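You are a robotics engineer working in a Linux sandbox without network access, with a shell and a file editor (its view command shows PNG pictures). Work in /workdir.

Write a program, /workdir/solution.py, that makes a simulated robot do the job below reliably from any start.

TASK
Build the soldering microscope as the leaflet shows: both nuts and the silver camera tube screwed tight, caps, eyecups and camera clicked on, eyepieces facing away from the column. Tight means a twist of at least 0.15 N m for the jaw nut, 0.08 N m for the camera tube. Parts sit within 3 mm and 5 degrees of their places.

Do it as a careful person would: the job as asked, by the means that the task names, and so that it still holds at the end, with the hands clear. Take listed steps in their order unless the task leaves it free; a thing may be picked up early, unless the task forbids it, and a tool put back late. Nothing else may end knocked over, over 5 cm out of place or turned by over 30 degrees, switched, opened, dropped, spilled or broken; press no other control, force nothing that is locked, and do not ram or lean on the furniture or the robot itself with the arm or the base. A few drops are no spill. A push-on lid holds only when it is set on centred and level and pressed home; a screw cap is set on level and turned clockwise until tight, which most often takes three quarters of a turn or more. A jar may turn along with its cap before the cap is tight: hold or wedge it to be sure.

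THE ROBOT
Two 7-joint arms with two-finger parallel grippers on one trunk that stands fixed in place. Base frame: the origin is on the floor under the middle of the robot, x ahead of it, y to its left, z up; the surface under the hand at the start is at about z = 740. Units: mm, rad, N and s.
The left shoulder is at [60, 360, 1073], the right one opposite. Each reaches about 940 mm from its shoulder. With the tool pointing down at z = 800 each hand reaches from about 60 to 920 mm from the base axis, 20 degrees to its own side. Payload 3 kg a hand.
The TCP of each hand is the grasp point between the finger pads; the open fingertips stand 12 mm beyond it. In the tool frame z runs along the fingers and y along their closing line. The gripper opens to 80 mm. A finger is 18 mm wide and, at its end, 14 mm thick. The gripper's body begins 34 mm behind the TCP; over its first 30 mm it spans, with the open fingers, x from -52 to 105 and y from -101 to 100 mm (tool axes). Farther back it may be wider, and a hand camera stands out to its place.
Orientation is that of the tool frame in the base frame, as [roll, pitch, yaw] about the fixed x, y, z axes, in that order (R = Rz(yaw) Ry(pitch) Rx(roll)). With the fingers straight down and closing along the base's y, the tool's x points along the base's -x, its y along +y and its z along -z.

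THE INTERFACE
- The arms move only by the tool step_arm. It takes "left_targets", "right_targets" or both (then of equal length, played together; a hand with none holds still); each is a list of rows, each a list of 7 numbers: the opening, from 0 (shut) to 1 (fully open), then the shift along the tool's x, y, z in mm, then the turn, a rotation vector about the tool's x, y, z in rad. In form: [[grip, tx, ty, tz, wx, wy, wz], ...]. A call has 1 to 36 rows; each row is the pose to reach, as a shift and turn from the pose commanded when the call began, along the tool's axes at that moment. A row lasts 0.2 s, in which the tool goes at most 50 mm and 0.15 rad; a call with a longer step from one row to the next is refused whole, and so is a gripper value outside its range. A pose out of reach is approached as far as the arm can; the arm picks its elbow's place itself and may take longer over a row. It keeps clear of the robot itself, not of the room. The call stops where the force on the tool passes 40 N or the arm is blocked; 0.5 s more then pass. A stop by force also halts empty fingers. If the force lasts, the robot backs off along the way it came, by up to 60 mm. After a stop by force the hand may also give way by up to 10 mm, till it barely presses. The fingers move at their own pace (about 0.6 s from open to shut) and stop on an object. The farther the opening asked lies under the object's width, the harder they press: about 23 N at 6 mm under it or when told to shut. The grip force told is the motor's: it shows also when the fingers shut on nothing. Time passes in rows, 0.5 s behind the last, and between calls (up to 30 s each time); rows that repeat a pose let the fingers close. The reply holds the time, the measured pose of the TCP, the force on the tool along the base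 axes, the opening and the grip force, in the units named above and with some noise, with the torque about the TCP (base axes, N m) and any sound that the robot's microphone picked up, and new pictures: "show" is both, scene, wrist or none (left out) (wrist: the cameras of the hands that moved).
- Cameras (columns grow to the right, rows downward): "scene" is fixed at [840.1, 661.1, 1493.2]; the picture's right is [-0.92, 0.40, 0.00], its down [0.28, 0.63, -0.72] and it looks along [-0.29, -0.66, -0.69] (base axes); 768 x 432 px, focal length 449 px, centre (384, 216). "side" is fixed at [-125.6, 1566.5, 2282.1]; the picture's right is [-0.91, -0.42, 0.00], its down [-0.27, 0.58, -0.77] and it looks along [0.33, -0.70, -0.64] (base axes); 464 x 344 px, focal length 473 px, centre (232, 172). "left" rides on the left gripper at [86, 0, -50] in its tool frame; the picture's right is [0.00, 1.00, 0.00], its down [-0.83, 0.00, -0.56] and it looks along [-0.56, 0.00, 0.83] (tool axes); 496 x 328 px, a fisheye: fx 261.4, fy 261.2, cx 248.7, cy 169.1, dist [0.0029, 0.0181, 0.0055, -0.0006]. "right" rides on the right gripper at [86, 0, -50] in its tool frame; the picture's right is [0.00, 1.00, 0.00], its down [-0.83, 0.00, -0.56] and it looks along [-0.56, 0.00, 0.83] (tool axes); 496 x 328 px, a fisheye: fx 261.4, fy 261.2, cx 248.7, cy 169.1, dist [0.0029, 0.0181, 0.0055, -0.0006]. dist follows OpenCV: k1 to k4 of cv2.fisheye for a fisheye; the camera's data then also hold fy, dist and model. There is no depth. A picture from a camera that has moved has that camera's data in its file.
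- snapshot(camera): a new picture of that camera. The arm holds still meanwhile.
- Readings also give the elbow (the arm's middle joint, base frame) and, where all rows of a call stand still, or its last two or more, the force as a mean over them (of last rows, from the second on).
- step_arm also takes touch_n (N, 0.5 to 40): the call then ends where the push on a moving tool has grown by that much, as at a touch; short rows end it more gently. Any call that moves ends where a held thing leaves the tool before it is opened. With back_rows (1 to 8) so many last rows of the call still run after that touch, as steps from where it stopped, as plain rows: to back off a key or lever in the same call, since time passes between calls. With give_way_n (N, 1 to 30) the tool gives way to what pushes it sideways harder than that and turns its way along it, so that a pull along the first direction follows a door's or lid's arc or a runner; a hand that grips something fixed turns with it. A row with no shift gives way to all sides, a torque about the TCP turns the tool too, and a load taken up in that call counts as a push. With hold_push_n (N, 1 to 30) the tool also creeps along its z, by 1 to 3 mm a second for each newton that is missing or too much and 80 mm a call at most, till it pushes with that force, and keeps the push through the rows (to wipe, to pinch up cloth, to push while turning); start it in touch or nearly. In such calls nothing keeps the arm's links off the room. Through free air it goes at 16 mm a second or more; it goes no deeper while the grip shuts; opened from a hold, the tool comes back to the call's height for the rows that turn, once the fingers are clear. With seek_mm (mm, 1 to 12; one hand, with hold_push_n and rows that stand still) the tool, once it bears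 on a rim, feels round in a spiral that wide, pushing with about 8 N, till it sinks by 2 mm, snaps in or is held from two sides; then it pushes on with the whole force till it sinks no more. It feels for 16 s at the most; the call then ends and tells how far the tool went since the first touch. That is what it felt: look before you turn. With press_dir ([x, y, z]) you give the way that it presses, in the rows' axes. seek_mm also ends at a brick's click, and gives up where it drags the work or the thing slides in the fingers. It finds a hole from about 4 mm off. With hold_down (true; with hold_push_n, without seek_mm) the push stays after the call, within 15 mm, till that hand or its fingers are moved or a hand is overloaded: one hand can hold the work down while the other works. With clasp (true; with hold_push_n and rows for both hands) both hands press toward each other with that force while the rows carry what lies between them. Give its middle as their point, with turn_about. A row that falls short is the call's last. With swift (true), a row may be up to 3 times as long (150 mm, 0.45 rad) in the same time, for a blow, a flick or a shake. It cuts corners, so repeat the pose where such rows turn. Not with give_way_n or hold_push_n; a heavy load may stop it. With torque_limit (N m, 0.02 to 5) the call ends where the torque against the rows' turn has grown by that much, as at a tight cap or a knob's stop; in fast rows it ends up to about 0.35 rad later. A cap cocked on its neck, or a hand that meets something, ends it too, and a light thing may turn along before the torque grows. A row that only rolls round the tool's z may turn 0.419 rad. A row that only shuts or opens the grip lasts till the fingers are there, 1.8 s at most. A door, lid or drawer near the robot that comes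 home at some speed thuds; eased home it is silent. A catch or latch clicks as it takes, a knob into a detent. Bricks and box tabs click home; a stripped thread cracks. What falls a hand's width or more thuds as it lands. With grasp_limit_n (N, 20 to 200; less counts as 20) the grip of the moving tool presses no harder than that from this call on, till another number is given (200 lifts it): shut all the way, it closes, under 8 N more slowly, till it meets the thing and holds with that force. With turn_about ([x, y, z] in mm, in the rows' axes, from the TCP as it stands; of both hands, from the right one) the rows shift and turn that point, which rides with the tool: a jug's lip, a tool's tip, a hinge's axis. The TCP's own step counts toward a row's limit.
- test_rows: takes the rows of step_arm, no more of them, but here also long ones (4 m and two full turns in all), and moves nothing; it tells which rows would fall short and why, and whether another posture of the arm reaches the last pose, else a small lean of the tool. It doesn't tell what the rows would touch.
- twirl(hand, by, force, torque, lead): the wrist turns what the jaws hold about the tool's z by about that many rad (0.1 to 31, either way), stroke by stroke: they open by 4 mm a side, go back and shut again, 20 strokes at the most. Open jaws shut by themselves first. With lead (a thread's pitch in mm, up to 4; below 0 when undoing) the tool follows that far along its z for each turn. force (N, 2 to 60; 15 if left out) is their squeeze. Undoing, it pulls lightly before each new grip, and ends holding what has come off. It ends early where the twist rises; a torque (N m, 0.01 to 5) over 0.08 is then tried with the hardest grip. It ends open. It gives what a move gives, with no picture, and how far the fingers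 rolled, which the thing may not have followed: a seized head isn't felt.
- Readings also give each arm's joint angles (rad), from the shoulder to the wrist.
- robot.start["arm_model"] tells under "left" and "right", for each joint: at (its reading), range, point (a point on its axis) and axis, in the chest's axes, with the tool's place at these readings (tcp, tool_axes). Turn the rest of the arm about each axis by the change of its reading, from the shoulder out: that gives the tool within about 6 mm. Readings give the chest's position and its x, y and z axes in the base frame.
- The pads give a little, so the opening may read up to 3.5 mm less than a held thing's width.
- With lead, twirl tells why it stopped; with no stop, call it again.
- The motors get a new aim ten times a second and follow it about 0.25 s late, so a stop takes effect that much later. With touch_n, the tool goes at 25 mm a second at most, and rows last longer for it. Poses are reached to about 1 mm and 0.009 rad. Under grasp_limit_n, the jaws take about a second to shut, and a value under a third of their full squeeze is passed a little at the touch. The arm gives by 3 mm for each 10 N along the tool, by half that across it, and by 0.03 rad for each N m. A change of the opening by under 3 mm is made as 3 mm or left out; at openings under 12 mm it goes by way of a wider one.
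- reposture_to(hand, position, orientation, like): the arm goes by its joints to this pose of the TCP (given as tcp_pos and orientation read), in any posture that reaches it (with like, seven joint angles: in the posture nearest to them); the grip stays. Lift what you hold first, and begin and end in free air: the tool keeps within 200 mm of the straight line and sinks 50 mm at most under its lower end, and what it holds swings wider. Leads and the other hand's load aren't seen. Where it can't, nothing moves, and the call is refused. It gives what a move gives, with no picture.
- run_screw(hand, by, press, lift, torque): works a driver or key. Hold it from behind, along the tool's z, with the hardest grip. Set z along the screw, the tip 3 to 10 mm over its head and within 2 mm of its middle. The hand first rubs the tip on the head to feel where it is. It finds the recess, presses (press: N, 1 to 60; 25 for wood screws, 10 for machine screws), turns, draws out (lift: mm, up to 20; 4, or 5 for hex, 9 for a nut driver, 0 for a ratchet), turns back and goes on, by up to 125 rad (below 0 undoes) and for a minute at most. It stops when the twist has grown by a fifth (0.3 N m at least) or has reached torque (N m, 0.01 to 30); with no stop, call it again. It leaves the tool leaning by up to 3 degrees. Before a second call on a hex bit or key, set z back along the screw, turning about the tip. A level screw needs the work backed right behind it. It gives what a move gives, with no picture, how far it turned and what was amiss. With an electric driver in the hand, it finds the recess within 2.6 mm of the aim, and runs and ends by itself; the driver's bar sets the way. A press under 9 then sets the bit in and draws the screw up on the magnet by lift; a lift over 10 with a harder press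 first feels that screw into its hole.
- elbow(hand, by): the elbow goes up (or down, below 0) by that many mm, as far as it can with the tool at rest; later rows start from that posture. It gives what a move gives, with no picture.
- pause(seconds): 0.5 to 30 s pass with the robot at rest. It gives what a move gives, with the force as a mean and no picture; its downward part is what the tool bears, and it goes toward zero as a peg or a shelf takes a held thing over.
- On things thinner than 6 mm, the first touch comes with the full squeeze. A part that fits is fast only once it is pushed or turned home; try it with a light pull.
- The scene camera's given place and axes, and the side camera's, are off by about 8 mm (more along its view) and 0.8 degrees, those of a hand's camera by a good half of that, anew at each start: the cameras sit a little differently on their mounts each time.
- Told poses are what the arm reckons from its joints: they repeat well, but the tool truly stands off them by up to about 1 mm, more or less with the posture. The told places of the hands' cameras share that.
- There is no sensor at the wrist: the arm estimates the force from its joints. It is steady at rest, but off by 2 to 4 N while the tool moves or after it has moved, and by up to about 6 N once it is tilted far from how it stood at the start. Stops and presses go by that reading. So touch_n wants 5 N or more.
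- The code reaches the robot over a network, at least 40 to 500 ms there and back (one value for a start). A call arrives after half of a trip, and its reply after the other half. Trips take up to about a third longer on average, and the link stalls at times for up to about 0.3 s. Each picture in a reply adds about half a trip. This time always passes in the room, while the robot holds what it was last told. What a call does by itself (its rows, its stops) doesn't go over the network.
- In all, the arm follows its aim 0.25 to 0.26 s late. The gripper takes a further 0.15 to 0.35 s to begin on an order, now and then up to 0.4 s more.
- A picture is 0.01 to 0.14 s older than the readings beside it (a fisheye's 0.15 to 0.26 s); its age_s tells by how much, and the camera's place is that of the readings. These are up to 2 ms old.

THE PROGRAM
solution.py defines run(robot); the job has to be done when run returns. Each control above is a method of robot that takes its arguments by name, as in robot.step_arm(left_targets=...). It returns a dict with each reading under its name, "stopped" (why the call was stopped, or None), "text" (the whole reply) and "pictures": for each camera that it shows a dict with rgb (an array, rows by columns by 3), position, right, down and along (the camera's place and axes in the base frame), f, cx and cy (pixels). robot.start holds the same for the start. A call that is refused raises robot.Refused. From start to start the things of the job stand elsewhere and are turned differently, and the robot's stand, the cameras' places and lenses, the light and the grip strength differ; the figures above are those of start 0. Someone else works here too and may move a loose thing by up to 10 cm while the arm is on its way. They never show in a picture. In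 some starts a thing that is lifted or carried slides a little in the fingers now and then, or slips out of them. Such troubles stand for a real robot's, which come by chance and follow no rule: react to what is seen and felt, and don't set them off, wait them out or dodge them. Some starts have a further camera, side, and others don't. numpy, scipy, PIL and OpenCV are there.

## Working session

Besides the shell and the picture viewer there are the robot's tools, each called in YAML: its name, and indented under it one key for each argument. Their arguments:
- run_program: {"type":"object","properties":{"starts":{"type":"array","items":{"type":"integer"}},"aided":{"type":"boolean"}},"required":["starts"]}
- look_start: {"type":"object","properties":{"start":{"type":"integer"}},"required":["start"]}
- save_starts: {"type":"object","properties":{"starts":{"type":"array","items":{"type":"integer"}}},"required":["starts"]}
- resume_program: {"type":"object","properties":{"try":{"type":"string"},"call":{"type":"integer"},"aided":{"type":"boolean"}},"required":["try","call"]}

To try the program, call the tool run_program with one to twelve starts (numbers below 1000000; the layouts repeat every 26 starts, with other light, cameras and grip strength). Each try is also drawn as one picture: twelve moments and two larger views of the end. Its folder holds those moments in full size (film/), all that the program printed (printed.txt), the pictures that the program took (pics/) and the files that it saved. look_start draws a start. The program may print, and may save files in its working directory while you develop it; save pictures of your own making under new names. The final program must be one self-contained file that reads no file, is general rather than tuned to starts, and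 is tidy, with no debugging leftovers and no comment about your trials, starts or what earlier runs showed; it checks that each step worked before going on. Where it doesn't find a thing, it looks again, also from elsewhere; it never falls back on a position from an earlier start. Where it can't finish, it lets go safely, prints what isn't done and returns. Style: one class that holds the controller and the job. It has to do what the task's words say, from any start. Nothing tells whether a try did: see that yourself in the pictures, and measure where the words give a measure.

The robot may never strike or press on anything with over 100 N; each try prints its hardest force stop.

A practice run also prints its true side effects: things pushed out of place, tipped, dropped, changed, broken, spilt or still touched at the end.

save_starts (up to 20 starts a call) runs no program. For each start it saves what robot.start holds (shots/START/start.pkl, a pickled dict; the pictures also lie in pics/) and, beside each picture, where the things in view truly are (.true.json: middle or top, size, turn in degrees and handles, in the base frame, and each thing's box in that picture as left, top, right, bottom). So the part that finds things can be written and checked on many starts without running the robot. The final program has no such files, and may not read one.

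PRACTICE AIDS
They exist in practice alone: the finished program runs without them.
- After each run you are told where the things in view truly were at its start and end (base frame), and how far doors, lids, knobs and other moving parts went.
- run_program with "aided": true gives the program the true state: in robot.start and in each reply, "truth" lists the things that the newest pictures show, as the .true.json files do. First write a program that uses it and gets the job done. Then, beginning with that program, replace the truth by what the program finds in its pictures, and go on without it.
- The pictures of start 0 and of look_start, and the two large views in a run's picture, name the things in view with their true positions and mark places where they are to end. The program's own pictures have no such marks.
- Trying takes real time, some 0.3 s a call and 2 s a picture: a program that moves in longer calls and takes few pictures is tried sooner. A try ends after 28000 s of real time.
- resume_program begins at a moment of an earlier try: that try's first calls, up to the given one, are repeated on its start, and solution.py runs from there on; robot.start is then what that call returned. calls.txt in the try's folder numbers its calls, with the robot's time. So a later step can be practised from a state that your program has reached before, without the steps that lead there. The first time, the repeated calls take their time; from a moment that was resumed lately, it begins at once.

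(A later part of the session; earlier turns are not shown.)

```bash
cd /workdir && cat dev/c6_fit.py dev/c7_search.py dev/c8_plan.py
```

```text
# ---------------------------------------------------------------- fitting shapes to pictures

VIEW_DOUBT = np.array([0.2, 0.2, 0.2, 0.0006, 0.0006, 0.0006])
MOUNT_DOUBT = np.array([6.0, 6.0, 6.0, 0.012, 0.012, 0.012])
TRIAL_MOVES = np.vstack([np.zeros(6), qmc.Halton(6, seed=0).random(1000) * 4 - 2])


def guess(shape, T, doubt, axes=None):
    """A shape at a pose, with the doubt of each shift and turn along some axes (else level ones)."""
    return SimpleNamespace(shape=shape, T=T, start=T, doubt=np.array(doubt, float), move=np.zeros(6),
                           axes=pose(*T[:3, 3]) if axes is None else axes, support=0.0, seen=0.0)


def level_doubt(shift, turn, height=0.5, tilt=1e-4):
    return [shift, shift, height, tilt, tilt, turn]


def twist_slopes(axes, points, slope):
    """How the misses change with a small shift and turn of the points along some axes."""
    local = slope @ axes[:3, :3]
    return np.c_[local, np.cross(apply(inverse(axes), points), local)]


def set_move(item, move):
    item.move = move
    item.T = rigid(item.axes @ from_twist(move) @ inverse(item.axes) @ item.start)


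def sightings(item, views, scene, reach):
    """The item's edge points in each view that shows it, searched so many pixels to each side."""
    found = []
    for k, view in enumerate(views):
        solids = placed(item.shape, item.T)
        centres = solids["T"][:, :3, 3]
        margin = np.linalg.norm(solids["half"], axis=1) / np.linalg.norm(centres - view.T[:3, 3], axis=1)
        if in_picture(view, project(view, centres), -margin[:, None] * view.focal[0]).any():
            edges = visible_edges(view, solids, scene)
            if len(edges.points) >= 5:
                find_edges(view, edges, reach)
                found.append((k, edges, apply(inverse(item.T), edges.points)))
    return found


def coarse_fit(item, views, scene):
    """Tries moves all over the item's range of doubt, improves the best few and keeps the best."""
    radius = np.linalg.norm(apply(inverse(item.axes) @ item.T, item.shape["T"][:, :3, 3]), axis=1).max() + 15
    span = np.linalg.norm(item.doubt[:3]) + radius * np.linalg.norm(item.doubt[3:])
    nearest = min(np.linalg.norm(view.T[:3, 3] - item.axes[:3, 3]) for view in views)
    reach = int(np.clip(2 * span * views[0].focal[0] / nearest, 4, 26))
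    rows = [np.c_[twist_slopes(item.axes, e.points, edge_slopes(views[k], e, e.points)) * item.doubt,
                  e.trust, e.offset, e.strength ** 2 / (e.strength ** 2 + 1)]
            for k, e, _ in sightings(item, views, scene, reach)]
    if not rows:
        return
    rows = np.vstack(rows).astype(np.float32)
    rows = rows[::1 + len(rows) // 450]
    slopes, trust, (offsets, clear) = rows[:, :6], rows[:, 6], np.split(rows[:, 7:], 2, 1)

    def judge(moves, width):
        misses = offsets - (moves.astype(np.float32) @ slopes.T)[..., None]
        agreement = clear / (1 + (misses / width) ** 2)
        return agreement.max(2) @ trust * (1 - 0.008 * dot(moves, moves)), misses, agreement

    moves = TRIAL_MOVES[np.r_[0, np.argsort(-judge(TRIAL_MOVES, 1 + reach / 10)[0])[:20]]]
    for width in np.geomspace(1 + reach / 8, 1, 9):
        _, misses, agreement = judge(moves, width)
        best = agreement.argmax(2)[..., None]
        weights = np.take_along_axis(agreement, best, 2) ** 2 * trust[:, None] / width ** 2
        pull = (weights * np.take_along_axis(misses, best, 2))[..., 0] @ slopes - moves
        moves = moves + np.linalg.solve(slopes.T @ (weights * slopes) + np.eye(6), pull[..., None])[..., 0]
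    set_move(item, moves[judge(moves, 1.0)[0].argmax()] * item.doubt)


def fine_fit(items, views, scene, widths=(2.0, 0.9), calibrate=False):
    """Moves the items till their edges lie on those in the views, and notes how well they do.

    Each view may be a little off. When calibrating, so may each camera's mount: these errors
    are returned.
    """
    doubt = np.concatenate([np.tile(MOUNT_DOUBT if calibrate else VIEW_DOUBT, 2),
                            np.tile(VIEW_DOUBT, len(views)), *[item.doubt for item in items]])
    state = np.zeros((2 + len(views) + len(items), 6))
    state[2 + len(views):] = [item.move for item in items]
    moved = [SimpleNamespace(**vars(view)) for view in views]
    for width in widths:
        seen = [sightings(item, moved, join(scene, *[placed(o.shape, o.T) for o in items if o is not item]),
                          int(2 * width + 1)) for item in items]
        for _ in range(4):
            normal, pull = np.diag(doubt ** -2), -state.ravel() / doubt ** 2
            for i, item in enumerate(items):
                total, item.seen = 0.0, 0.0
                for k, edges, own in seen[i]:
                    points = apply(item.T, own)
                    miss, weight = match_edges(moved[k], edges, points, width)
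                    slope = edge_slopes(moved[k], edges, points)
                    by_camera = -twist_slopes(moved[k].T, points, slope)
                    J = np.c_[by_camera, by_camera, twist_slopes(item.axes, points, slope)]
                    blocks = np.array([HANDS.index(views[k].hand), 2 + k, 2 + len(views) + i])
                    at = (6 * blocks[:, None] + np.arange(6)).ravel()
                    normal[np.ix_(at, at)] += J.T @ (J * weight[:, None]) / width ** 2
                    pull[at] += J.T @ (weight * miss) / width ** 2
                    total, item.seen = total + weight.sum(), item.seen + edges.trust.sum()
                item.support = total / (item.seen + 3)
            spread_left = np.linalg.inv(normal)
            state += (spread_left @ pull).reshape(-1, 6)
            for k, view in enumerate(views):
                moved[k].T = view.T @ from_twist(state[HANDS.index(view.hand)] + state[2 + k])
            for i, item in enumerate(items, 2 + len(views)):
                set_move(item, state[i].copy())
                item.error = np.sqrt(np.diag(spread_left)[6 * i:6 * i + 6])
    return dict(zip(HANDS, state[:2]))


def fit(shape, T, doubt, views, scene, axes=None):
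    item = guess(shape, T, doubt, axes)
    coarse_fit(item, views, scene)
    fine_fit([item], views, scene)
    return item


def evidence(item):
    """How much speaks for a fit: both the share and the amount of its edges that show."""
    return item.support * np.sqrt(item.seen)


def credit(item, views, scene, least=0.0):
    """How far to believe a fit, up to 1: the views have to show enough of it. Unless its edges leave
    no doubt, they also have to show its dark colours, or it gets only the least."""
    solids, votes = placed(item.shape, item.T), [np.ones(6)]
    for view in views if evidence(item) < 7 else ():
        corners, eye = project(view, surface_points(solids, 15)), view.T[:3, 3]
        runs = np.linspace(corners.min(0) - 25, corners.max(0) + 25, 40).T
        pixels = np.stack(np.meshgrid(*runs), -1).reshape(-1, 2)
        pixels, others = pixels[in_picture(view, pixels)], join(scene, view.blockers)
        if len(pixels) > 100:
            behind, unknown, far = shade(others, eye, pixel_rays(view, pixels))
            colour, vague, depth = shade(join(solids, others), eye, pixel_rays(view, pixels))
            error, change = np.log((sample(view.image, pixels) + 1) / behind), np.minimum(np.log(colour / behind), 0)
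            around = (depth == far) & ~unknown
            telling = (dot(change, change) > 0.8) & (colour.min(1) < 0.5) & ~vague & ~unknown
            if around.any():
                error -= np.median(error[around], 0)
                votes.append((dot(error, change) > 0.5 * dot(change, change))[telling])
    return np.clip((np.concatenate(votes).mean() / 0.65) ** 2, least, 1) * min(item.seen / 70, 1)


def depth_in_bench(item):
    return max(TABLE_Z - apply(item.T, surface_points(item.shape, 5))[:, 2].min(), 0)


def leaning_fit(item, views, scene):
    """The best fit near a level one for a shape that is propped up on something."""
    middle, fits = apply(item.T, item.shape["T"][:, :3, 3].mean(0)), []
    for rise, pitch, roll in product((4, 13), (-0.25, 0, 0.25), (-0.25, 0, 0.25)):
        axes = pose(*middle + rise * UP)
        T = axes @ pose(pitch=pitch, roll=roll) @ pose(*-middle) @ item.T
        fits.append(fit(item.shape, T, [5, 5, 4, 0.09, 0.09, 0.1], views, scene, axes))
    return max([item, *[each for each in fits if depth_in_bench(each) < 3]], key=evidence)


def information(view, solids, others, axes):
    """How firmly a view would fix the shifts and turns of the solids along some axes."""
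    edges = visible_edges(view, solids, others, 6.0)
    J = twist_slopes(axes, edges.points, edge_slopes(view, edges, edges.points))
    return J.T @ (J * edges.trust[:, None]) * 20 / (edges.trust.sum() + 20)


# ---------------------------------------------------------------- searching the bench

# The share of a shape's edges that has to show: to be worth a closer look, to count as seen where
# it is expected, and to count as found.
HINT, FAINT, CLEAR = 0.17, 0.25, 0.38

SEARCH_ORDER = (("column", "head", "arm", "holder", "board"),
                ("sleeve", "eyepiece", "ring", "camera", "lens", "cup", "cap", "nut"), ("jaw", "tube"))


def bench_grid(bounds, cell):
    x, y = np.meshgrid(np.arange(*bounds[:2], cell), np.arange(*bounds[2:], cell), indexing="ij")
    return np.stack([x, y, np.full(x.shape, TABLE_Z)], -1).astype(np.float32)


def search_image(view):
    """The picture's logarithm, with a fourth layer that is 1 where the hand is not in the way."""
    if not hasattr(view, "layers"):
        rows, columns = view.image.shape[:2]
        pixels = np.stack(np.meshgrid(np.arange(2, columns, 4), np.arange(2, rows, 4)), -1)
        free = cast(view.blockers, view.T[:3, 3], pixel_rays(view, pixels.reshape(-1, 2)))[1] < 0
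        free = ndimage.binary_erosion(free.reshape(pixels.shape[:2]), iterations=3, border_value=1)
        view.layers = np.dstack([cv2.GaussianBlur(np.log(view.image + 25), (0, 0), 0.9),
                                 cv2.resize(free.astype(np.float32), (columns, rows))])
    return view.layers


def edge_map(views, grid):
    """Over a level grid, the edges that the views agree on: complex numbers at twice their angle."""
    total, count = np.zeros(grid.shape[:2], np.complex64), np.zeros(grid.shape[:2], np.float32)
    for view in views:
        near = np.linalg.norm(grid[..., :2] - view.T[:2, 3], axis=-1) < 1.3 * (view.T[2, 3] - TABLE_Z)
        if near.any():
            part = np.ix_(near.any(1), near.any(0))
            pixels = project(view, grid[part])
            flat = sample(search_image(view), pixels)
            seen = near[part] & in_picture(view, pixels, 5) & (flat[..., 3] > 0.9)
            slope = cv2.Sobel(flat, -1, 0, 1)[..., :3] + 1j * cv2.Sobel(flat, -1, 1, 0)[..., :3]
            total[part] += seen * (slope ** 2).sum(-1) / ((abs(slope) ** 2).sum(-1) + 0.35)
            count[part] += seen
    return total / (count + 0.7)


def outline(shape):
    """The level edges that a shape on the bench shows from all round: points, angles and weights."""
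    found = []
    for bearing in np.arange(0.3, 2 * PI, PI / 3):
        camera = pose(0, 0, TABLE_Z, bearing, -0.5) @ pose(z=470, roll=PI)
        blank = {"rgb": np.zeros((500, 500, 3)), "f": 330, "cx": 250, "cy": 250}
        found.append(visible_edges(make_view(blank, camera), placed(shape, pose(z=TABLE_Z)), BENCH, 2.0))
    points, tangents, trust = (np.concatenate([getattr(e, name) for e in found])
                               for name in ("points", "tangents", "trust"))
    heights = np.round((points[:, 2] - TABLE_Z) / 4).astype(int).clip(0)
    trust = trust * (abs(tangents[:, 2]) < 0.6) * (heights < 55)
    shares = np.bincount(heights, trust) / trust.sum()
    keep = (trust > 0) & np.isin(heights, np.argsort(-shares)[:6]) & (shares[heights] > 0.03)
    normals = np.arctan2(tangents[:, 1], tangents[:, 0]) + PI / 2
    return points[keep, :2], 4 * heights[keep], normals[keep], trust[keep] / trust[keep].sum()


def likely_poses(shape, turns, views, bounds, maps, count, scene, floor=0):
    """The free places on a floor that high over the bench where the edges look most like the shape's."""
    points, heights, normals, weights = outline(shape)
    heights = heights + floor
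    middle = (points.min(0) + points.max(0)) / 2
    radius = np.linalg.norm(points - middle, axis=1).max()
    cell = 2.5 if radius < 50 else 5.0
    grid, half = bench_grid(bounds, cell), int(radius / cell) + 2
    for height in set(heights):
        if (height, cell) not in maps:
            maps[height, cell] = edge_map(views, grid + np.float32([0, 0, height]))
    steps = int(np.ceil(2 * PI / turns * radius / (1.6 * cell))) if turns else 1
    best, best_yaw = np.zeros(grid.shape[:2]), np.zeros(grid.shape[:2])
    for yaw in np.arange(steps) * 2 * PI / max(turns, 1) / steps:
        cells = np.round((points - middle) @ pose(yaw=yaw)[:2, :2].T / cell).astype(int) + half
        score = 0
        for height in set(heights):
            kernel, level = np.zeros((2 * half + 1,) * 2, np.complex64), heights == height
            np.add.at(kernel, tuple(cells[level].T), weights[level] * np.exp(2j * (normals[level] + yaw)))
            for part in (np.real, np.imag):
                score = score + cv2.filter2D(part(maps[height, cell]), -1, part(kernel),
                                             borderType=cv2.BORDER_CONSTANT)
        best_yaw[score > best], best = yaw, np.maximum(best, score)
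    grid = grid + floor * UP
    best *= (distances(scene, grid + 8 * UP) > 6) & (distances(scene, grid - 5 * UP) < 5)
    peaks = np.argwhere((best == ndimage.maximum_filter(best, int(radius / cell) + 3)) & (best > 0.08))
    peaks = sorted(map(tuple, peaks), key=lambda peak: -best[peak])[:count]
    return [pose(*grid[peak], best_yaw[peak]) @ pose(*-middle) for peak in peaks if best[peak] > 0.35 * best.max()]


def best_views(views, point, count):
    """The views that have a point nearest and in sight."""
    def remoteness(view):
        pixel = project(view, point)[None]
        hidden = not in_picture(view, pixel[0], 10) or sample(search_image(view), pixel)[0, 3] < 0.5
        return np.linalg.norm(point - view.T[:3, 3]) + 1000 * hidden
    return sorted(views, key=remoteness)[:count]


def bench_corner(views):
    """The pose of the bench's near right corner, from the two long straight edges that meet there."""
    grid = bench_grid((120, 1000, -850, 500), 2.5)
    edges = edge_map(views, grid)
    lines = []
    for yaw in np.arange(-10, 10.1, 0.5) * DEG:
        spot = np.round(apply(pose(yaw=-yaw), grid)[..., :2] / 2.5).astype(int) + 600
        along = np.real(edges * np.exp(-2j * yaw))
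        near = np.bincount(spot[..., 0].ravel(), (along * (grid[..., 0] < 600)).ravel())
        ahead = (spot[..., 0] > near.argmax()) & (grid[..., 1] < -440)
        right = np.bincount(spot[..., 1].ravel(), (-along * ahead).ravel())
        near, right = (ndimage.gaussian_filter1d(sums, 1.0) for sums in (near, right))
        lines.append((near.max() + right.max(), yaw, near.argmax(), right.argmax()))
    _, yaw, x, y = max(lines)
    return pose(yaw=yaw) @ pose(2.5 * (x - 600), 2.5 * (y - 600), TABLE_Z)


# ---------------------------------------------------------------- postures

def posture_costs(arm, Q):
    """How awkward postures are: near a joint's stop, stretched, or with the elbow out or down."""
    points, axes, _ = arm_links(arm, Q)
    room = np.minimum(Q - arm.limits[:, 0], arm.limits[:, 1] - Q)
    return (12 * (np.maximum(0.45 - room, 0) ** 2).sum(1) + 6 * np.maximum(1.15 - Q[:, 3], 0) ** 2
            + 2 * axes[:, 3, 2] ** 2 + 0.05 * (Q[:, [2, 4]] ** 2).sum(1)
            + 3 * (points[:, 3, 2] < points[:, 4, 2] - 150))


def link_clearance(arm, Q, scene):
    """The least gap between the links and the scene or the arm's own pedestal, and the tool poses."""
    centres, tools = arm_balls(arm, Q)
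    gaps = (distances(scene, centres) - BALL_RADII).min(1)
    own = (distances(arm.pedestal, centres[:, 5:]) - BALL_RADII[5:]).min(1)
    return np.minimum(gaps, own + 15), tools


def carried_clearance(points, tools, scene):
    """The least gap between the scene and points that ride with the tool, for each tool pose."""
    return distances(scene, points @ tools[:, :3, :3].transpose(0, 2, 1) + tools[:, None, :3, 3]).min(1)


def straight_legs(arm, start, end):
    """Postures that split a joint move so that the tool keeps near a straight line on each leg."""
    share = np.linspace(0, 1, 9)[:, None]
    path = arm_links(arm, start + share * (end - start))[2][:, :3, 3]
    bulge = np.linalg.norm(path - path[0] - share * (path[-1] - path[0]), axis=1).max()
    if bulge < 130 and path[:, 2].min() > min(path[0, 2], path[-1, 2]) - 30:
        return [end]
    middle = (start + end) / 2
    return straight_legs(arm, start, middle) + straight_legs(arm, middle, end)


def shortest_way(lengths):
    """The nodes from the first to the second of a graph (0 is no link), or none."""
    before = csgraph.dijkstra(lengths, indices=1, return_predecessors=True)[1]
    way = [0] if before[0] >= 0 else []
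    while way and way[-1] != 1:
        way.append(int(before[way[-1]]))
    return way


def aimed_tool(mount, eye, bearing, slant):
    """The tool pose that has its camera at the eye, looking along a bearing at a slant from below."""
    camera = pose(*eye, bearing) @ pose(pitch=-slant) @ pose(yaw=PI / 2, roll=PI)
    return camera @ inverse(mount)


def opening_for(grip):
    return min(grip.width + 2 * grip.play, FULLY_OPEN)


def hands_clear(first, second, turn):
    """Whether a hand with the first grip can come and go while another has the second on the same
    part, which is turned so for it."""
    holding = placed(join(WRIST, hand_solids(second.width)), inverse(first.T) @ turn @ second.T)
    for opening, back in ((first.width, 0), *[(opening_for(first), back) for back in (0, 15, 45)]):
        body, fingers = (distances(holding, points - back * UP).min() for points in hand_points(opening))
        if body < 14 or fingers < 2.5:
            return False
    return True


def lifts_clear(thing, way, scene):
    points = surface_points(solids_of(thing), 10)
    return all(distances(scene, points + share * way).min() > 5 for share in (0.2, 0.5, 1))


def parking_pose(arm):
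    return pose(330, 20 + 390 * arm.side, 1300) @ TOOL_DOWN


# Places of a hand camera over the left half of the bench: x, y, bearing and slant in degrees.
OVERVIEW = [(330, 330, 0, 15), (330, 90, 0, 15), (480, 60, -30, 5), (470, 200, -80, 12),
            (660, 90, 15, 28), (640, 330, 0, 28), (640, 260, 85, 15), (430, 290, 45, 18)]

# Bearings and slants in degrees from which the left camera sees the base to be calibrated.
CALIBRATION = [(-90, 35), (-20, 10), (-20, 48), (60, 35)]

HOVER = 70.0    # How far over a grasp the hand looks first.
SEAT_HOVER, LOW_HOVER = 50.0, 27.0    # The same over a seat's mouth, and where there is little room.
MEETING_WAY = 90.0    # How far each hand comes straight to a hand-over.
SLANTED_LIFT = np.array([-30.0, 0.0, 60.0])    # For a part at the end of an arm's reach.
SQUEEZE = 14.0    # How far under a part's width the fingers are told to shut.
PAD_GIVE = 0.06    # By how many mm the pads give for each newton.
GIVE = 0.3    # By how many mm the arm gives for each newton.
READ_SHARE = 0.7    # How much of the highest twist is read on average, at the most, once the pads slip.
MOST_AWKWARD = 9.0    # The highest cost of a grasp that is still used.
```

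```bash
cd /workdir && cat dev/j1_core.py dev/j2_see.py
```

```text
# ---------------------------------------------------------------- the controller and the job

class MicroscopeBuilder:
    """Drives the two arms and builds the microscope. A step that goes wrong raises RuntimeError."""

    def __init__(self, robot):
        self.robot = robot
        self.now, self.sounds = dict(robot.start), []
        self.arms, self.aim, self.opening, self.mount = {}, {}, {}, {}
        for hand in HANDS:
            arm = read_arm(robot.start["arm_model"][hand], robot.start["chest position"])
            arm.pedestal = solid("unknown", 90, 600, 1170, pose(*arm.point[0][:2]))
            arm.side = np.sign(arm.point[0][1])
            self.arms[hand] = arm
            self.aim[hand] = self.tool(hand)
            self.opening[hand] = FULLY_OPEN
            self.mount[hand] = inverse(self.tool(hand)) @ camera_pose(robot.start["pictures"][hand])
        self.held, self.stance = dict.fromkeys(HANDS), dict.fromkeys(HANDS)
        self.things, self.built, self.hints, self.lost = [], {}, {kind: [] for kind in KIT}, set()
        self.room, self.bounds = UNSEEN_ROOM, None
        self.chance = np.random.default_rng(0)

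    # ------------------------------------------------------------ readings and plain moves

    def call(self, control, **options):
        try:
            reply = getattr(self.robot, control)(**options)
        except self.robot.Refused as refusal:
            raise RuntimeError(f"{control} was refused: {refusal}") from refusal
        self.now.update(reply)
        self.sounds += [line for line in reply["text"].splitlines() if line.startswith("heard")]
        return reply

    def tool(self, hand):
        return pose(*self.now[hand + "_tcp_pos"], *self.now[hand + "_orientation"][::-1])

    def joints(self, hand):
        return np.array(self.now[hand + "_joint angles"], float)

    def glide(self, hand, goal=None, opening=None, step=40.0, rest=0, **options):
        """Sets the fingers, then moves the tool straight by so many mm, or degrees, a row at most. Tells
        whether it got there.

        Only a move that feels its way may stop short.
        """
        goal = self.aim[hand] if goal is None else goal
        wait = opening is not None
        if wait:
            self.opening[hand] = float(np.clip(opening, 0, FULLY_OPEN))
        while True:
            way = to_twist(inverse(self.aim[hand]) @ goal)
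            turn = min(0.41 if abs(way[:5]).max() < 1e-6 else 0.12, step / 60)
            count = max(1, int(np.ceil(max(np.linalg.norm(way[:3]) / step, np.linalg.norm(way[3:]) / turn))))
            shares = np.minimum(np.arange(1 - wait, count + rest + 1) / count, 1)
            rows = [[self.opening[hand] / FULLY_OPEN, *(way * share).tolist()] for share in shares[:36]]
            reply = self.call("step_arm", **{hand + "_targets": rows}, **options)
            self.aim[hand] = rigid(self.aim[hand] @ from_twist(rows[-1][1:]))
            too_far = "out of reach" in reply["text"]
            short = reply["stopped"] or too_far
            if short or "hold_push_n" in options:
                self.aim[hand] = self.tool(hand)
            if "left the tool" in reply["text"]:
                self.check_hold(hand)
            elif too_far or short and not options.keys() & {"touch_n", "hold_push_n"}:
                raise RuntimeError(f"the {hand} hand stopped short: {reply['stopped'] or 'out of reach'}")
            elif short or len(shares) <= 36:
                return not short
            wait = False

    def look(self, hand, goal=None):
        """Moves there and takes a picture with that hand's camera."""
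        self.glide(hand, goal, rest=2, show="wrist")
        picture = self.now["pictures"].get(hand) or self.call("snapshot", camera=hand)["pictures"][hand]
        tool = self.tool(hand)
        view = make_view(picture, tool @ self.mount[hand], hand,
                         placed(hand_solids(self.now[hand + "_grip_width"]), tool))
        view.tool = tool
        return view

    # ------------------------------------------------------------ moves through the room

    def scene(self, *without):
        """The solids of the room and of all things that are not in a hand."""
        skip = [*without, *self.held.values()]
        return join(self.room, *[solids_of(t) for t in self.things if not any(t is s for s in skip)])

    def obstacles(self, hand, *without):
        """The scene and the other arm."""
        other = other_hand(hand)
        centres, load = arm_balls(self.arms[other], self.joints(other))[0][0], self.held[other]
        return join(self.scene(*without), self.arms[other].pedestal,
                    placed(join(WRIST, hand_solids(self.now[other + "_grip_width"])), self.tool(other)),
                    placed(SHAPES[load.kind], self.tool(other) @ load.in_hand) if load else join(),
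                    *[solid("unknown", 0.9 * r, -r, r, pose(*c)) for c, r in zip(centres, BALL_RADII)])

    def unseen(self):
        """The space in which the parts that are missing may stand."""
        return join(*[layer(tops(ready_shape(kind)).max() + 25 * (kind in self.lost))
                      for kind in GRIPS if self.missing(kind)])

    def riding_points(self, hand):
        """Points on the hand and on what it holds, in the tool frame."""
        points = list(hand_points(self.now[hand + "_grip_width"]))
        if self.held[hand]:
            points.append(apply(self.held[hand].in_hand, surface_points(SHAPES[self.held[hand].kind], 14)))
        return np.vstack(points)

    def posture(self, hand, T, scene, near=None, pull=0.03):
        """The cost and the joint angles of the best posture at a tool pose."""
        arm = self.arms[hand]
        Q = arm_postures(arm, T)
        if not len(Q):
            return np.inf, None
        near = self.joints(hand) if near is None else near
        costs = posture_costs(arm, Q) + pull * ((Q - near) ** 2).sum(1)
        best = np.argsort(costs)[:60]
        gaps = link_clearance(arm, Q[best], scene)[0]
        costs = np.where(gaps > 5, costs[best] + (np.maximum(55 - gaps, 0) / 30) ** 2, np.inf)
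        return costs.min(), Q[best[costs.argmin()]]

    def lifted_postures(self, hand, q, scene):
        """Postures like this one, with the tool higher up and drawn in."""
        arm = self.arms[hand]
        T, found = arm_links(arm, q)[2][0], []
        inward = np.r_[unit(arm.point[0][:2] - T[:2, 3]), 0]
        for height in (900, 990, 1080, 1170, 1260):
            for draw in (0, 50, 120) if height > T[2, 3] + 30 else ():
                cost, lifted = self.posture(hand, shifted(T, inward * draw + UP * (height - T[2, 3])), scene, q, 1.0)
                if cost < 5:
                    found.append(lifted)
                    break
        return found

    def stray_postures(self, hand, start, goal, scene, count):
        """Postures somewhere between two others, with the tool at chance places over the bench."""
        arm, found = self.arms[hand], []
        for share in self.chance.random(count):
            near = start + share * (goal - start)
            T = pose(yaw=self.chance.normal(0, 0.4)) @ arm_links(arm, near)[2][0]
            T[:3, 3] = self.chance.uniform((250, -400, 950), (700, 400, 1330))
            cost, q = self.posture(hand, T, scene, near, 0.3)
            if cost < 6:
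                found.append(q)
        return found

    def nearby_postures(self, hand, q, scene, count):
        """Postures like this one, with the tool at chance places round about."""
        T = arm_links(self.arms[hand], q)[2][0]
        shifts = np.c_[self.chance.normal(0, 70, (count, 2)), self.chance.uniform(0, 150, count)]
        found = [self.posture(hand, shifted(T, shift), scene, q, 1.0) for shift in shifts]
        return [near for cost, near in found if cost < 6]

    def route(self, hand, goal):
        """Postures by which the arm gets to the goal posture, clear of everything.

        Where a leg begins or ends close to something, the gap has to grow with the way from there.
        """
        def gaps(Q):
            links, tools = link_clearance(arm, Q, known)
            return np.array([np.minimum(links, carried_clearance(points, tools, join(known, arm.pedestal))),
                             carried_clearance(points, tools, unseen)]), tools[:, :3, 3]

        def clear(a, b):
            along, path = gaps(np.linspace(a, b, 3 + int(abs(b - a).max() / 0.05)))
            wanted = [along[:, [end]] - 3 + np.outer((0.25, 0.7), np.linalg.norm(path - path[end], axis=1))
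                      for end in (0, -1)]
            return (along >= np.minimum(np.minimum(*wanted), 28)).all()

        arm, points, start = self.arms[hand], self.riding_points(hand), self.joints(hand)
        known, unseen = self.obstacles(hand), self.unseen()
        scene = join(known, unseen)
        if clear(start, goal):
            return [goal]
        nodes, tried = [start, goal], {(0, 1): False}
        more = self.lifted_postures(hand, start, scene) + self.lifted_postures(hand, goal, scene)
        for _ in range(6):
            nodes += [q for q in more if gaps(q)[0].min() > 18]
            lengths = np.linalg.norm(np.array(nodes)[:, None] - nodes, axis=2) + 0.3
            while True:
                for (i, j), is_clear in tried.items():
                    if not is_clear:
                        lengths[i, j] = lengths[j, i] = 0
                way = shortest_way(lengths)
                untried = [leg for leg in map(tuple, map(sorted, zip(way, way[1:]))) if leg not in tried]
                if not untried:
                    break
                tried[untried[0]] = clear(*[nodes[k] for k in untried[0]])
            if way:
                return [nodes[k] for k in way[1:]]
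            more = (self.stray_postures(hand, start, goal, scene, 16)
                    + self.nearby_postures(hand, start, scene, 8) + self.nearby_postures(hand, goal, scene, 8))
        raise RuntimeError(f"no clear way for the {hand} arm")

    def swing(self, hand, q, T, splits=3):
        """Moves an arm by its joints. With a load a long move may be refused, and is then halved."""
        angles = Rotation.from_matrix(T[:3, :3]).as_euler("xyz")
        try:
            reply = self.call("reposture_to", hand=hand, position=T[:3, 3].tolist(),
                              orientation=angles.tolist(), like=q.tolist())
        except RuntimeError:
            if not splits:
                return self.glide(hand, T)
            middle = (self.joints(hand) + q) / 2
            self.swing(hand, middle, arm_links(self.arms[hand], middle)[2][0], splits - 1)
            return self.swing(hand, q, T, splits - 1)
        self.aim[hand] = self.tool(hand) if reply["stopped"] else T
        if reply["stopped"]:
            raise RuntimeError(f"the {hand} arm was stopped: {reply['stopped']}")

    def travel(self, hand, T, q=None):
        """Takes the tool to a pose in free air, round whatever is in the way."""
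        arm = self.arms[hand]
        if q is None:
            cost, q = self.posture(hand, T, self.obstacles(hand))
            if cost == np.inf:
                raise RuntimeError(f"the {hand} arm cannot reach there")
        for via in self.route(hand, q):
            self.stance[hand] = None
            for leg in straight_legs(arm, self.joints(hand), via):
                self.swing(hand, leg, T if leg is q else arm_links(arm, leg)[2][0])

    def park(self, hand):
        T = parking_pose(self.arms[hand])
        if np.linalg.norm(self.tool(hand)[:3, 3] - T[:3, 3]) > 20:
            self.travel(hand, T)

    def make_way(self, hand):
        """Parks the other hand, unless it has hold of something."""
        other = other_hand(hand)
        if not (self.held[other] or self.stance[other] and self.opening[other] < self.stance[other].grip.width):
            self.park(other)

    def reach_for(self, stance):
        """Takes a hand to where its straight way to a grasp begins."""
        hand = stance.hand
        self.make_way(hand)
        self.travel(hand, stance.high, stance.q)
        self.stance[hand] = stance
        if not self.held[hand]:
            self.opening[hand] = opening_for(stance.grip)

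    def back_off(self, hand):
        """Draws a hand back along that straight way."""
        stance = self.stance[hand]
        way = unit(stance.way)
        left = (stance.high[:3, 3] - self.aim[hand][:3, 3]) @ way
        if left > 20:
            self.glide(hand, shifted(self.aim[hand], 15 * way), step=5)
        if left > 3:
            self.glide(hand, shifted(self.aim[hand], (stance.high[:3, 3] - self.aim[hand][:3, 3]) @ way * way))

    def draw_back(self, hand):
        """The same with the fingers opened first."""
        self.glide(hand, opening=opening_for(self.stance[hand].grip))
        self.back_off(hand)

    # ------------------------------------------------------------ finding things

    def look_from(self, hand, point, bearing, slant, distance):
        """A picture of a point from the nearest clear place in that direction, if there is one."""
        self.make_way(hand)
        scene, points = join(self.obstacles(hand), self.unseen()), self.riding_points(hand)
        back = -apply(pose(yaw=bearing, pitch=-slant), [0, 0, -1.0])
        for further in range(0, 240, 30):
            T = aimed_tool(self.mount[hand], point + back * (distance + further), bearing, slant)
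            if carried_clearance(points, T[None], join(scene, self.arms[hand].pedestal))[0] > 30:
                cost, q = self.posture(hand, T, scene)
                if cost < 2.5:
                    self.travel(hand, T, q)
                    return [self.look(hand)]
        return []

    def overview(self, stray=0.0):
        """Pictures from high up that cover the bench, from places that stray so far from the usual."""
        views = []
        for hand in HANDS:
            side = self.arms[hand].side
            for x, y, bearing, slant in OVERVIEW:
                eye = np.r_[[x, y * side] + self.chance.uniform(-stray, stray, 2), 1130]
                views += self.look_from(hand, eye, bearing * side * DEG, slant * DEG, 0)
        return views

    def look_about(self, point):
        """Close pictures of a place from several sides."""
        views = []
        for hand in sorted(HANDS, key=lambda hand: np.linalg.norm(self.arms[hand].point[0] - point)):
            ahead = np.arctan2(*(point - self.arms[hand].point[0])[1::-1])
            for turn, slant in ((-1.1, 0.5), (0, 0.15), (0, 0.7), (1.1, 0.5)) if len(views) < 3 else ():
                views += self.look_from(hand, point, ahead + turn, slant, 200)
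        return views

    def calibrate(self, base, views):
        """Corrects each camera's mount, and the views, by how the base plate looks in them."""
        item = guess(SHAPES["base"], base.T, level_doubt(6, 0.04, 0.7))
        errors = fine_fit([item], views, self.scene(base), (5, 3, 1.5, 0.9), calibrate=True)
        base.T = item.T
        for hand in HANDS:
            self.mount[hand] = self.mount[hand] @ from_twist(errors[hand])
        for view in views:
            view.T = view.tool @ self.mount[view.hand]

    def missing(self, kind):
        return KIT[kind].count - sum(thing.kind == kind for thing in self.things)

    def add(self, kind, T):
        """A thing has a support once it is built on. One that only sits there has a way to be lifted,
        and one that has fallen a direction that points down."""
        thing = SimpleNamespace(kind=kind, T=T, found_at=T[:3, 3], support=None, lift=None, fast=False, down=None)
        self.things.append(thing)
        return thing

    def forget(self, thing, place):
        """Takes a thing for missing, and notes where to look for it: at that place and where it lay."""
        self.things = [other for other in self.things if other is not thing]
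        self.hints[thing.kind] = [np.r_[spot[:2], TABLE_Z] for spot in (place, thing.found_at)]
        self.lost.add(thing.kind)

    def racks(self, kind):
        return [thing for thing in self.things if thing.kind == KIT[kind].rack]

    def find_base(self, views):
        """The base is found before the cameras are calibrated, so each trial fit calibrates them."""
        trials = []
        for T in likely_poses(SHAPES["base"], 1, views, self.bounds, {}, 3, self.room):
            for yaw in (0, PI):
                trials.append(guess(SHAPES["base"], T @ pose(yaw=yaw), level_doubt(6, 0.04, 0.7)))
                fine_fit(trials[-1:], best_views(views, T[:3, 3], 8), BENCH, (4, 2, 1), calibrate=True)
        best = max(trials, key=lambda item: item.support, default=None)
        if best is None or best.support < FAINT:
            raise RuntimeError("the base is not found")
        return self.add("base", best.T)

    def candidates(self, kind, way, views, bounds, maps, count, floor=0):
        """Fits of a part that lies in a way at the likeliest places, each with the support for a
        pose that looks alike."""
        scene = self.scene(*self.racks(kind)) if way.rack else self.scene()
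        doubt = level_doubt(4, 0.1 if way.turns else 1e-4, *((1.5, 0.04) if way.down else ()))
        doubt = [4, 15, 0.5, 1e-4, 0.02, 0.02] if kind == "leaflet" else doubt
        for T in likely_poses(way.shape, way.turns, views, bounds, maps, count, scene, floor):
            near = best_views(views, T[:3, 3] + 10 * UP, 6)
            poses = [T @ pose(yaw=2 * PI * k / way.alike) for k in range(max(1, way.alike // max(way.turns, 1)))]
            *rivals, best = sorted((fit(way.shape, turned, doubt, near, scene, turned) for turned in poses),
                                   key=lambda item: item.support)
            best.kind, best.way, best.down, best.views = kind, way, way.down, near
            best.rank, best.rival = best.support, rivals[-1].support if rivals else 0.0
            yield best

    def lost_candidates(self, kind, views, bounds, maps, wary):
        """Fits of a part that may have fallen over, off its rack, onto the base or against something."""
        items, scene = [], self.scene(*self.racks(kind))
        floors = (0, PLATE_TOP, TRAY_TOP) if kind == "board" else (0, PLATE_TOP)
        for down, floor in product([None, *FALLS[kind][0]], floors):
            items += self.candidates(kind, lie(kind, down), views, bounds, maps, 2 if floor else 4, floor)
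        for item in items:
            halves = [placed(SHAPES[kind], item.way.rest), SHAPES[item.way.rack]] if item.way.rack else []
            for half, other in zip(halves, halves[::-1]):
                if fit(half, item.T, level_doubt(1, 0.02), item.views, join(scene, placed(other, item.T))).support < FAINT:
                    item.support = 0.0
        for item in sorted(items, key=lambda item: evidence(item) * credit(item, item.views, scene))[-3:]:
            if HINT < item.support < 0.55 and not item.way.rack:
                leaning = leaning_fit(item, item.views, self.scene())
                if evidence(leaning) > 1.2 * evidence(item):
                    item.T, item.support, item.seen, item.down = leaning.T, leaning.support, leaning.seen, item.down or FOOT
        for item in items:
            item.support *= credit(item, item.views, scene, 0.0 if wary else 0.8)
            item.rank, item.rival = item.support * item.seen ** 0.25, 1.0
        items.sort(key=lambda item: evidence(item) * (0.95 if item.down else 1))
        return [item for k, item in enumerate(items)
                if not any(np.linalg.norm(better.T[:2, 3] - item.T[:2, 3]) < 12 for better in items[k + 1:])]

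    def find(self, kinds, views, place=None, wary=True):
        """Adds the missing things of these kinds that the views show clearly on the bench, all over
        it or round a place, and notes where others may lie. While wary, it takes a thing that
        might lie in another way only from a close look."""
        bounds, maps, items, hints = np.array(self.bounds), {}, [], {kind: [] for kind in kinds}
        if place is not None:
            bounds = np.clip(np.repeat(place[:2], 2) + [-160, 160, -160, 160],
                             bounds[[0, 0, 2, 2]], bounds[[1, 1, 3, 3]] + [0, 0, 90, 90])
        for kind in filter(self.missing, kinds):
            items += (self.lost_candidates(kind, views, bounds, maps, wary) if kind in self.lost
                      else self.candidates(kind, lie(kind), views, bounds, maps, 4 + 3 * KIT[kind].count))
        for item in sorted(items, key=lambda item: -item.rank):
            kind, spot = item.kind, np.r_[item.T[:2, 3], TABLE_Z]
            others = [thing for thing in self.things if thing.kind != item.way.rack]
            points = apply(item.T, surface_points(item.shape[item.shape["drawn"]], 10))
            solids = join(*[solids_of(thing) for thing in others if thing.kind != "leaflet" or kind not in self.lost])
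            if (not self.missing(kind) or distances(solids, points).min() < (-7 if item.down else -4)
                    or kind in self.lost and distances(solids, points.mean(0)) < 0):
                continue
            close = place is not None and np.linalg.norm(spot - place) < 40
            if item.support > CLEAR and (close or not wary or item.rival < 0.85 * item.support):
                if kind in self.lost and hints[kind]:
                    continue
                self.things = others
                sunk = depth_in_bench(item) if item.down else 0
                self.add(kind, shifted(item.T, sunk * UP) @ item.way.rest).down = item.down
                if item.way.rack:
                    self.add(item.way.rack, item.T)
            elif (item.support > (HINT if place is None else FAINT) and not close
                  and all(np.linalg.norm(spot - hint) > 30 for hint in hints[kind])):
                hints[kind].append(spot)
        for kind in kinds:
            self.hints[kind] = hints[kind][:3] + self.hints[kind]

    def search(self, kind):
        """Looks for the missing parts of a kind: where they may lie, and then all over the bench."""
        visited, rounds = [], 0
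        for _ in range(16):
            if not self.missing(kind):
                self.hints[kind] = []
                return
            self.hints[kind] = [hint for hint in self.hints[kind]
                                if all(np.linalg.norm(hint - place) > 25 for place in visited)]
            place = self.hints[kind].pop(0) if self.hints[kind] else None
            visited, rounds = ([], rounds + 1) if place is None else ([*visited, place], rounds)
            views = self.overview(40) if place is None else self.look_about(place)
            if views:
                self.find([kind], views, place, wary=rounds < 2)
        raise LookupError(f"a {kind} is not found")

    def account_for_parts(self):
        for kinds in SEARCH_ORDER:
            for kind in kinds:
                self.search(kind)

    def survey(self):
        """Finds the bench, the base and the parts, and calibrates the hand cameras on the way."""
        views = self.overview(0 if self.bounds is None else 40)
        corner = bench_corner(views)
        x, y = corner[:2, 3]
        self.bounds = (x + 8, x + 650, y + 15, y + 1110)
        self.room, self.things = join(BENCH, placed(SURROUNDINGS, corner)), []
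        base = self.built["base"] = self.find_base(views)
        self.calibrate(base, views)
        self.find(SEARCH_ORDER[0], views)
        self.find(["leaflet"], views, wary=False)
        for hand in HANDS[::-1]:
            for bearing, slant in CALIBRATION:
                views += self.look_from(hand, apply(base.T, [10, 0, 25]),
                                        bearing * self.arms[hand].side * DEG, slant * DEG, 200)
        self.calibrate(base, views)
        for kinds in SEARCH_ORDER:
            self.find(kinds, views)
```

```bash
cd /workdir && cat dev/j3_plan.py
```

```text
    # ------------------------------------------------------------ choosing a grasp

    def stances(self, hand, grip, poses, way, scene, shape=join()):
        """The cheapest of the part's poses for a hand with that grip, which comes and goes by a way.

        The part's shape is given where it may itself be in the way of the open hand.
        """
        body, fingers = hand_points(opening_for(grip))
        best = SimpleNamespace(cost=np.inf)
        for T in poses:
            tool = T @ grip.T
            lowest = min(apply(tool, body)[:, 2].min(), apply(tool, fingers)[:, 2].min())
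            if tool[2, 2] > 0.3 or lowest < TABLE_Z or not len(arm_postures(self.arms[hand], tool, 0.1)):
                continue
            path = np.array([shifted(tool, way * share) for share in (0, 0.07, 0.2, 0.45, 0.7, 1)])
            scene_now = join(scene, self.arms[hand].pedestal, placed(shape, T))
            body_gap = carried_clearance(body, path, scene_now).min()
            finger_gap = carried_clearance(fingers, path[:4], scene_now).min()
            cost = (max(22 - body_gap, 0) ** 2 / 150 + max(5 - finger_gap, 0) ** 2 / 15
                    + 0.75 * angle_between(way, -tool[:3, 2]) ** 2)
            if body_gap < 2.5 or finger_gap < 0.5 or cost > best.cost:
                continue
            low_cost, low = self.posture(hand, tool, scene, pull=0.02)
            if cost + low_cost < best.cost:
                high_cost, high = self.posture(hand, path[-1], scene, low, 1.0)
                cost += max(low_cost, (low_cost + high_cost) / 2)
                if cost < best.cost:
                    best = SimpleNamespace(cost=cost, hand=hand, grip=grip, T=T, way=way, high=path[-1], q=high)
        return best

    def plan(self, things, goals, way, away=(), most=MOST_AWKWARD, enough=0.0, pinches=()):
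        """The cheapest choice of a thing, a hand and a grip to take it to one of the goal poses, or
        one that is cheap enough, if there is one with some other things out of the way."""
        best = SimpleNamespace(cost=most, thing=None)
        for slant, thing in product((None, SLANTED_LIFT), things):
            scene = self.scene(thing, *away)
            lift = slant if slant is not None else HOVER * UP if thing.lift is None else thing.lift
            if slant is not None and (best.thing or thing.lift is not None or not lifts_clear(thing, lift, scene)):
                continue
            shape = SHAPES[thing.kind] if thing.down else join()
            for grip in sorted(pinches or grips_for(thing), key=lambda grip: grip.cost + grip.tilt ** 2):
                starts = grasp_poses(thing, grip.skew)
                for hand in HANDS if max(grip.cost + 0.4, enough) < best.cost else ():
                    take = self.stances(hand, grip, starts, lift, scene, shape)
                    if grip.cost + take.cost < best.cost:
                        put = self.stances(hand, grip, goals, way, scene, shape)
                        cost = grip.cost + take.cost + put.cost
                        if cost < best.cost:
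                            best = SimpleNamespace(cost=cost, thing=thing, take=take, put=put, meeting=None)
        return best if best.thing else None

    def meeting(self, take, put, turn):
        """Stances in free air, each from its own side, in which a part passes from hand to hand."""
        scene, found = self.scene(), []
        places = self.chance.uniform((380, -130, 950), (620, 130, 1250), (600, 3))
        for place, spin in zip(places, Rotation.random(len(places), self.chance).as_matrix()):
            poses = frame(spin.T, place), frame(spin.T, place) @ turn
            ways = [-MEETING_WAY * (T @ stance.grip.T)[:3, 2] for T, stance in zip(poses, (take, put))]
            if all(unit(way)[1] * self.arms[stance.hand].side > 0.45 for way, stance in zip(ways, (take, put))):
                found.append([self.stances(stance.hand, stance.grip, [T], way, scene)
                              for T, way, stance in zip(poses, ways, (take, put))])
        return min((pair for pair in found if pair[0].cost + pair[1].cost < 4),
                   key=lambda pair: pair[0].cost + pair[1].cost, default=None)

    def plan_hand_over(self, thing, goals, away=()):
        """A plan in which one hand takes a part and the other puts it at one of the goal poses."""
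        def options(grips, poses):
            found = [self.stances(hand, grip, poses, HOVER * UP, scene, SHAPES[thing.kind])
                     for grip, hand in product(grips, HANDS) if not grip.skew]
            return [stance for stance in found if stance.cost < MOST_AWKWARD]

        scene = self.scene(thing, *away)
        takes = options(grips_for(thing), grasp_poses(thing))
        pairs = product(takes, options(grips_for(thing), goals) if takes else [])
        for take, put in sorted(pairs, key=lambda pair: sum(stance.cost + stance.grip.cost for stance in pair)):
            for turn in symmetries(thing.kind)[::1 if KIT[thing.kind].turns else 6] if take.hand != put.hand else ():
                if hands_clear(take.grip, put.grip, turn) and hands_clear(put.grip, take.grip, inverse(turn)):
                    meeting = self.meeting(take, put, turn)
                    if meeting:
                        return SimpleNamespace(cost=take.cost + put.cost, thing=thing, take=take, put=put, meeting=meeting)

    def roomy_places(self, thing):
        """The places on the bench where a hand has most room, also once the microscope stands."""
        grid = bench_grid((self.bounds[0] + 45, 760, -400, 400), 15).reshape(-1, 3)
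        scene = join(self.scene(thing)[1:], *microscope(self.built["base"].T))
        room = np.minimum(distances(scene, grid + 5 * UP) + 65,
                          distances(scene[tops(scene) > TABLE_Z + 36], grid + 36 * UP)).clip(0, 140)
        far = np.linalg.norm(grid - thing.T[:3, 3], axis=1)
        room -= 0.1 * abs(grid[:, 0] - 560) + 0.03 * far + 100 * (far < 100)
        for _ in range(5):
            place = grid[room.argmax()]
            room[np.linalg.norm(grid - place, axis=1) < 70] = -1e3
            yield place

    def rests(self, thing, down):
        """For each roomy place the part as it might lie there, in each turn for which there is room."""
        way, scene = lie(thing.kind, down), self.scene(thing)[1:]
        for place in self.roomy_places(thing):
            rests = [SimpleNamespace(kind=thing.kind, T=pose(*place, yaw) @ way.rest, lift=None, down=down)
                     for yaw in (np.arange(0, 2 * PI / way.turns, PI / 4) if way.turns else [0])]
            yield [there for there in rests if distances(scene, surface_points(solids_of(there), 15)).min() > 20]

    def upright_rests(self, thing):
        """The same for the part upright. The head and the board can only go back on their racks."""
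        if thing.kind not in ("head", "board"):
            return self.rests(thing, FOOT if KIT[thing.kind].rack else None)
        return [[SimpleNamespace(kind=thing.kind, T=rack.T @ KIT[thing.kind].rest, lift=None, down=None)]
                for rack in self.racks(thing.kind) if thing.down]

    def plan_aside(self, thing, away=(), goals=None, way=None, pinches=()):
        """A plan that stands a part at a roomy place, from where it can go on to the goals.

        Where one hand cannot turn a fallen part so far, it is passed to the other.
        """
        upright = []
        for rests in self.upright_rests(thing):
            poses = [T for there in rests if goals is None or self.plan([there], goals, way, [thing], enough=5)
                     for T in grasp_poses(there)]
            plan = poses and thing.down != TOP and self.plan(
                [thing], [each for T in poses for each in landings(thing, T)], HOVER * UP, away,
                MOST_AWKWARD + 3, pinches=pinches)
            if plan:
                return plan
            upright += poses
        return self.plan_hand_over(thing, upright, away) if thing.down and upright else None

    def plan_shift(self, thing, away, pinches):
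        """A plan that takes a fallen part as it lies to a roomy place, in a chance turn."""
        for rests in filter(None, self.rests(thing, thing.down)):
            plan = self.plan([thing], grasp_poses(self.chance.choice(rests)), HOVER * UP, away,
                             MOST_AWKWARD + 3, pinches=pinches)
            if plan:
                return plan

    def pinches(self, thing, away):
        """Some chance ways to hold a part that a hand can get to."""
        def within_reach(grip):
            body, fingers = (apply(T @ grip.T, points) for points in hand_points(opening_for(grip)))
            return distances(scene, fingers).min() > 0.5 and distances(scene, body).min() > 2.5 and any(
                self.stances(hand, grip, [T], HOVER * UP, scene, SHAPES[thing.kind]).cost < MOST_AWKWARD
                for hand in HANDS)

        T, scene = grasp_poses(thing)[0], self.scene(thing, *away)
        return list(islice(filter(within_reach, chance_pinches(thing, self.chance)), 25))

    def loose(self, kind=None):
        return [thing for thing in self.things
                if thing.kind in GRIPS and thing.support is None and kind in (None, thing.kind)]

    def set_aside(self, thing, goals=None, way=None, keep=()):
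        """Moves a part to a roomy place, or else the neighbour that is in the way of it. If the
        usual grips do not serve, any other is tried."""
        def gap(other):
            return distances(solids_of(other), surface_points(solids_of(thing), 20)).min()

        def plan_without(away, usual):
            pinches = [] if usual else self.pinches(thing, away)
            plan = (pinches or usual and thing.down in (None, FOOT)) and self.plan_aside(thing, away, goals, way, pinches)
            return plan or thing.down and (pinches or usual) and self.plan_shift(thing, away, pinches)

        keep = [thing, *keep]
        neighbours = sorted((other for other in self.loose() if other.kind not in ("head", "board")
                             and gap(other) < 150 and not any(other is kept for kept in keep)),
                            key=lambda other: (other.kind == "column", gap(other)))
        for usual in (True, False):
            plan = plan_without([], usual)
            if plan:
                return self.carry(plan)
            for count, neighbour in enumerate(neighbours, 1):
                away = neighbours[:count]
                if usual and goals and self.plan([thing], goals, way, away) or plan_without(away, usual):
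                    return self.set_aside(neighbour, keep=keep)
        raise RuntimeError(f"no hand can get at the {thing.kind}")

    def cost_by_then(self, thing, step):
        """How awkward a loose part will be to take at its step, if the microscope is near it by then."""
        before = STEPS[:STEPS.index(step)]
        grown = join(*microscope(self.built["base"].T)[:len(before) + 1])
        if KIT[thing.kind].rack or distances(grown, thing.T[:3, 3]) > 220:
            return 0.0
        gone = [other for earlier in before for other in self.loose(earlier.kind)]
        scene, cost = join(self.scene(thing, *gone), grown), np.inf
        for grip, hand in product(GRIPS[thing.kind], HANDS):
            if cost > 3:
                stance = self.stances(hand, grip, grasp_poses(thing, grip.skew), HOVER * UP, scene)
                cost = min(cost, grip.cost + stance.cost)
        return cost

    def make_room(self):
        """Sets aside the parts that will be hard to take once the microscope has grown."""
        for step in STEPS:
            self.account_for_parts()
            for thing in self.loose(step.kind):
                cost = self.cost_by_then(thing, step)
                plan = cost > 3 and self.plan_aside(thing)
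                if plan and plan.cost < cost - 1:
                    self.carry(plan)
```

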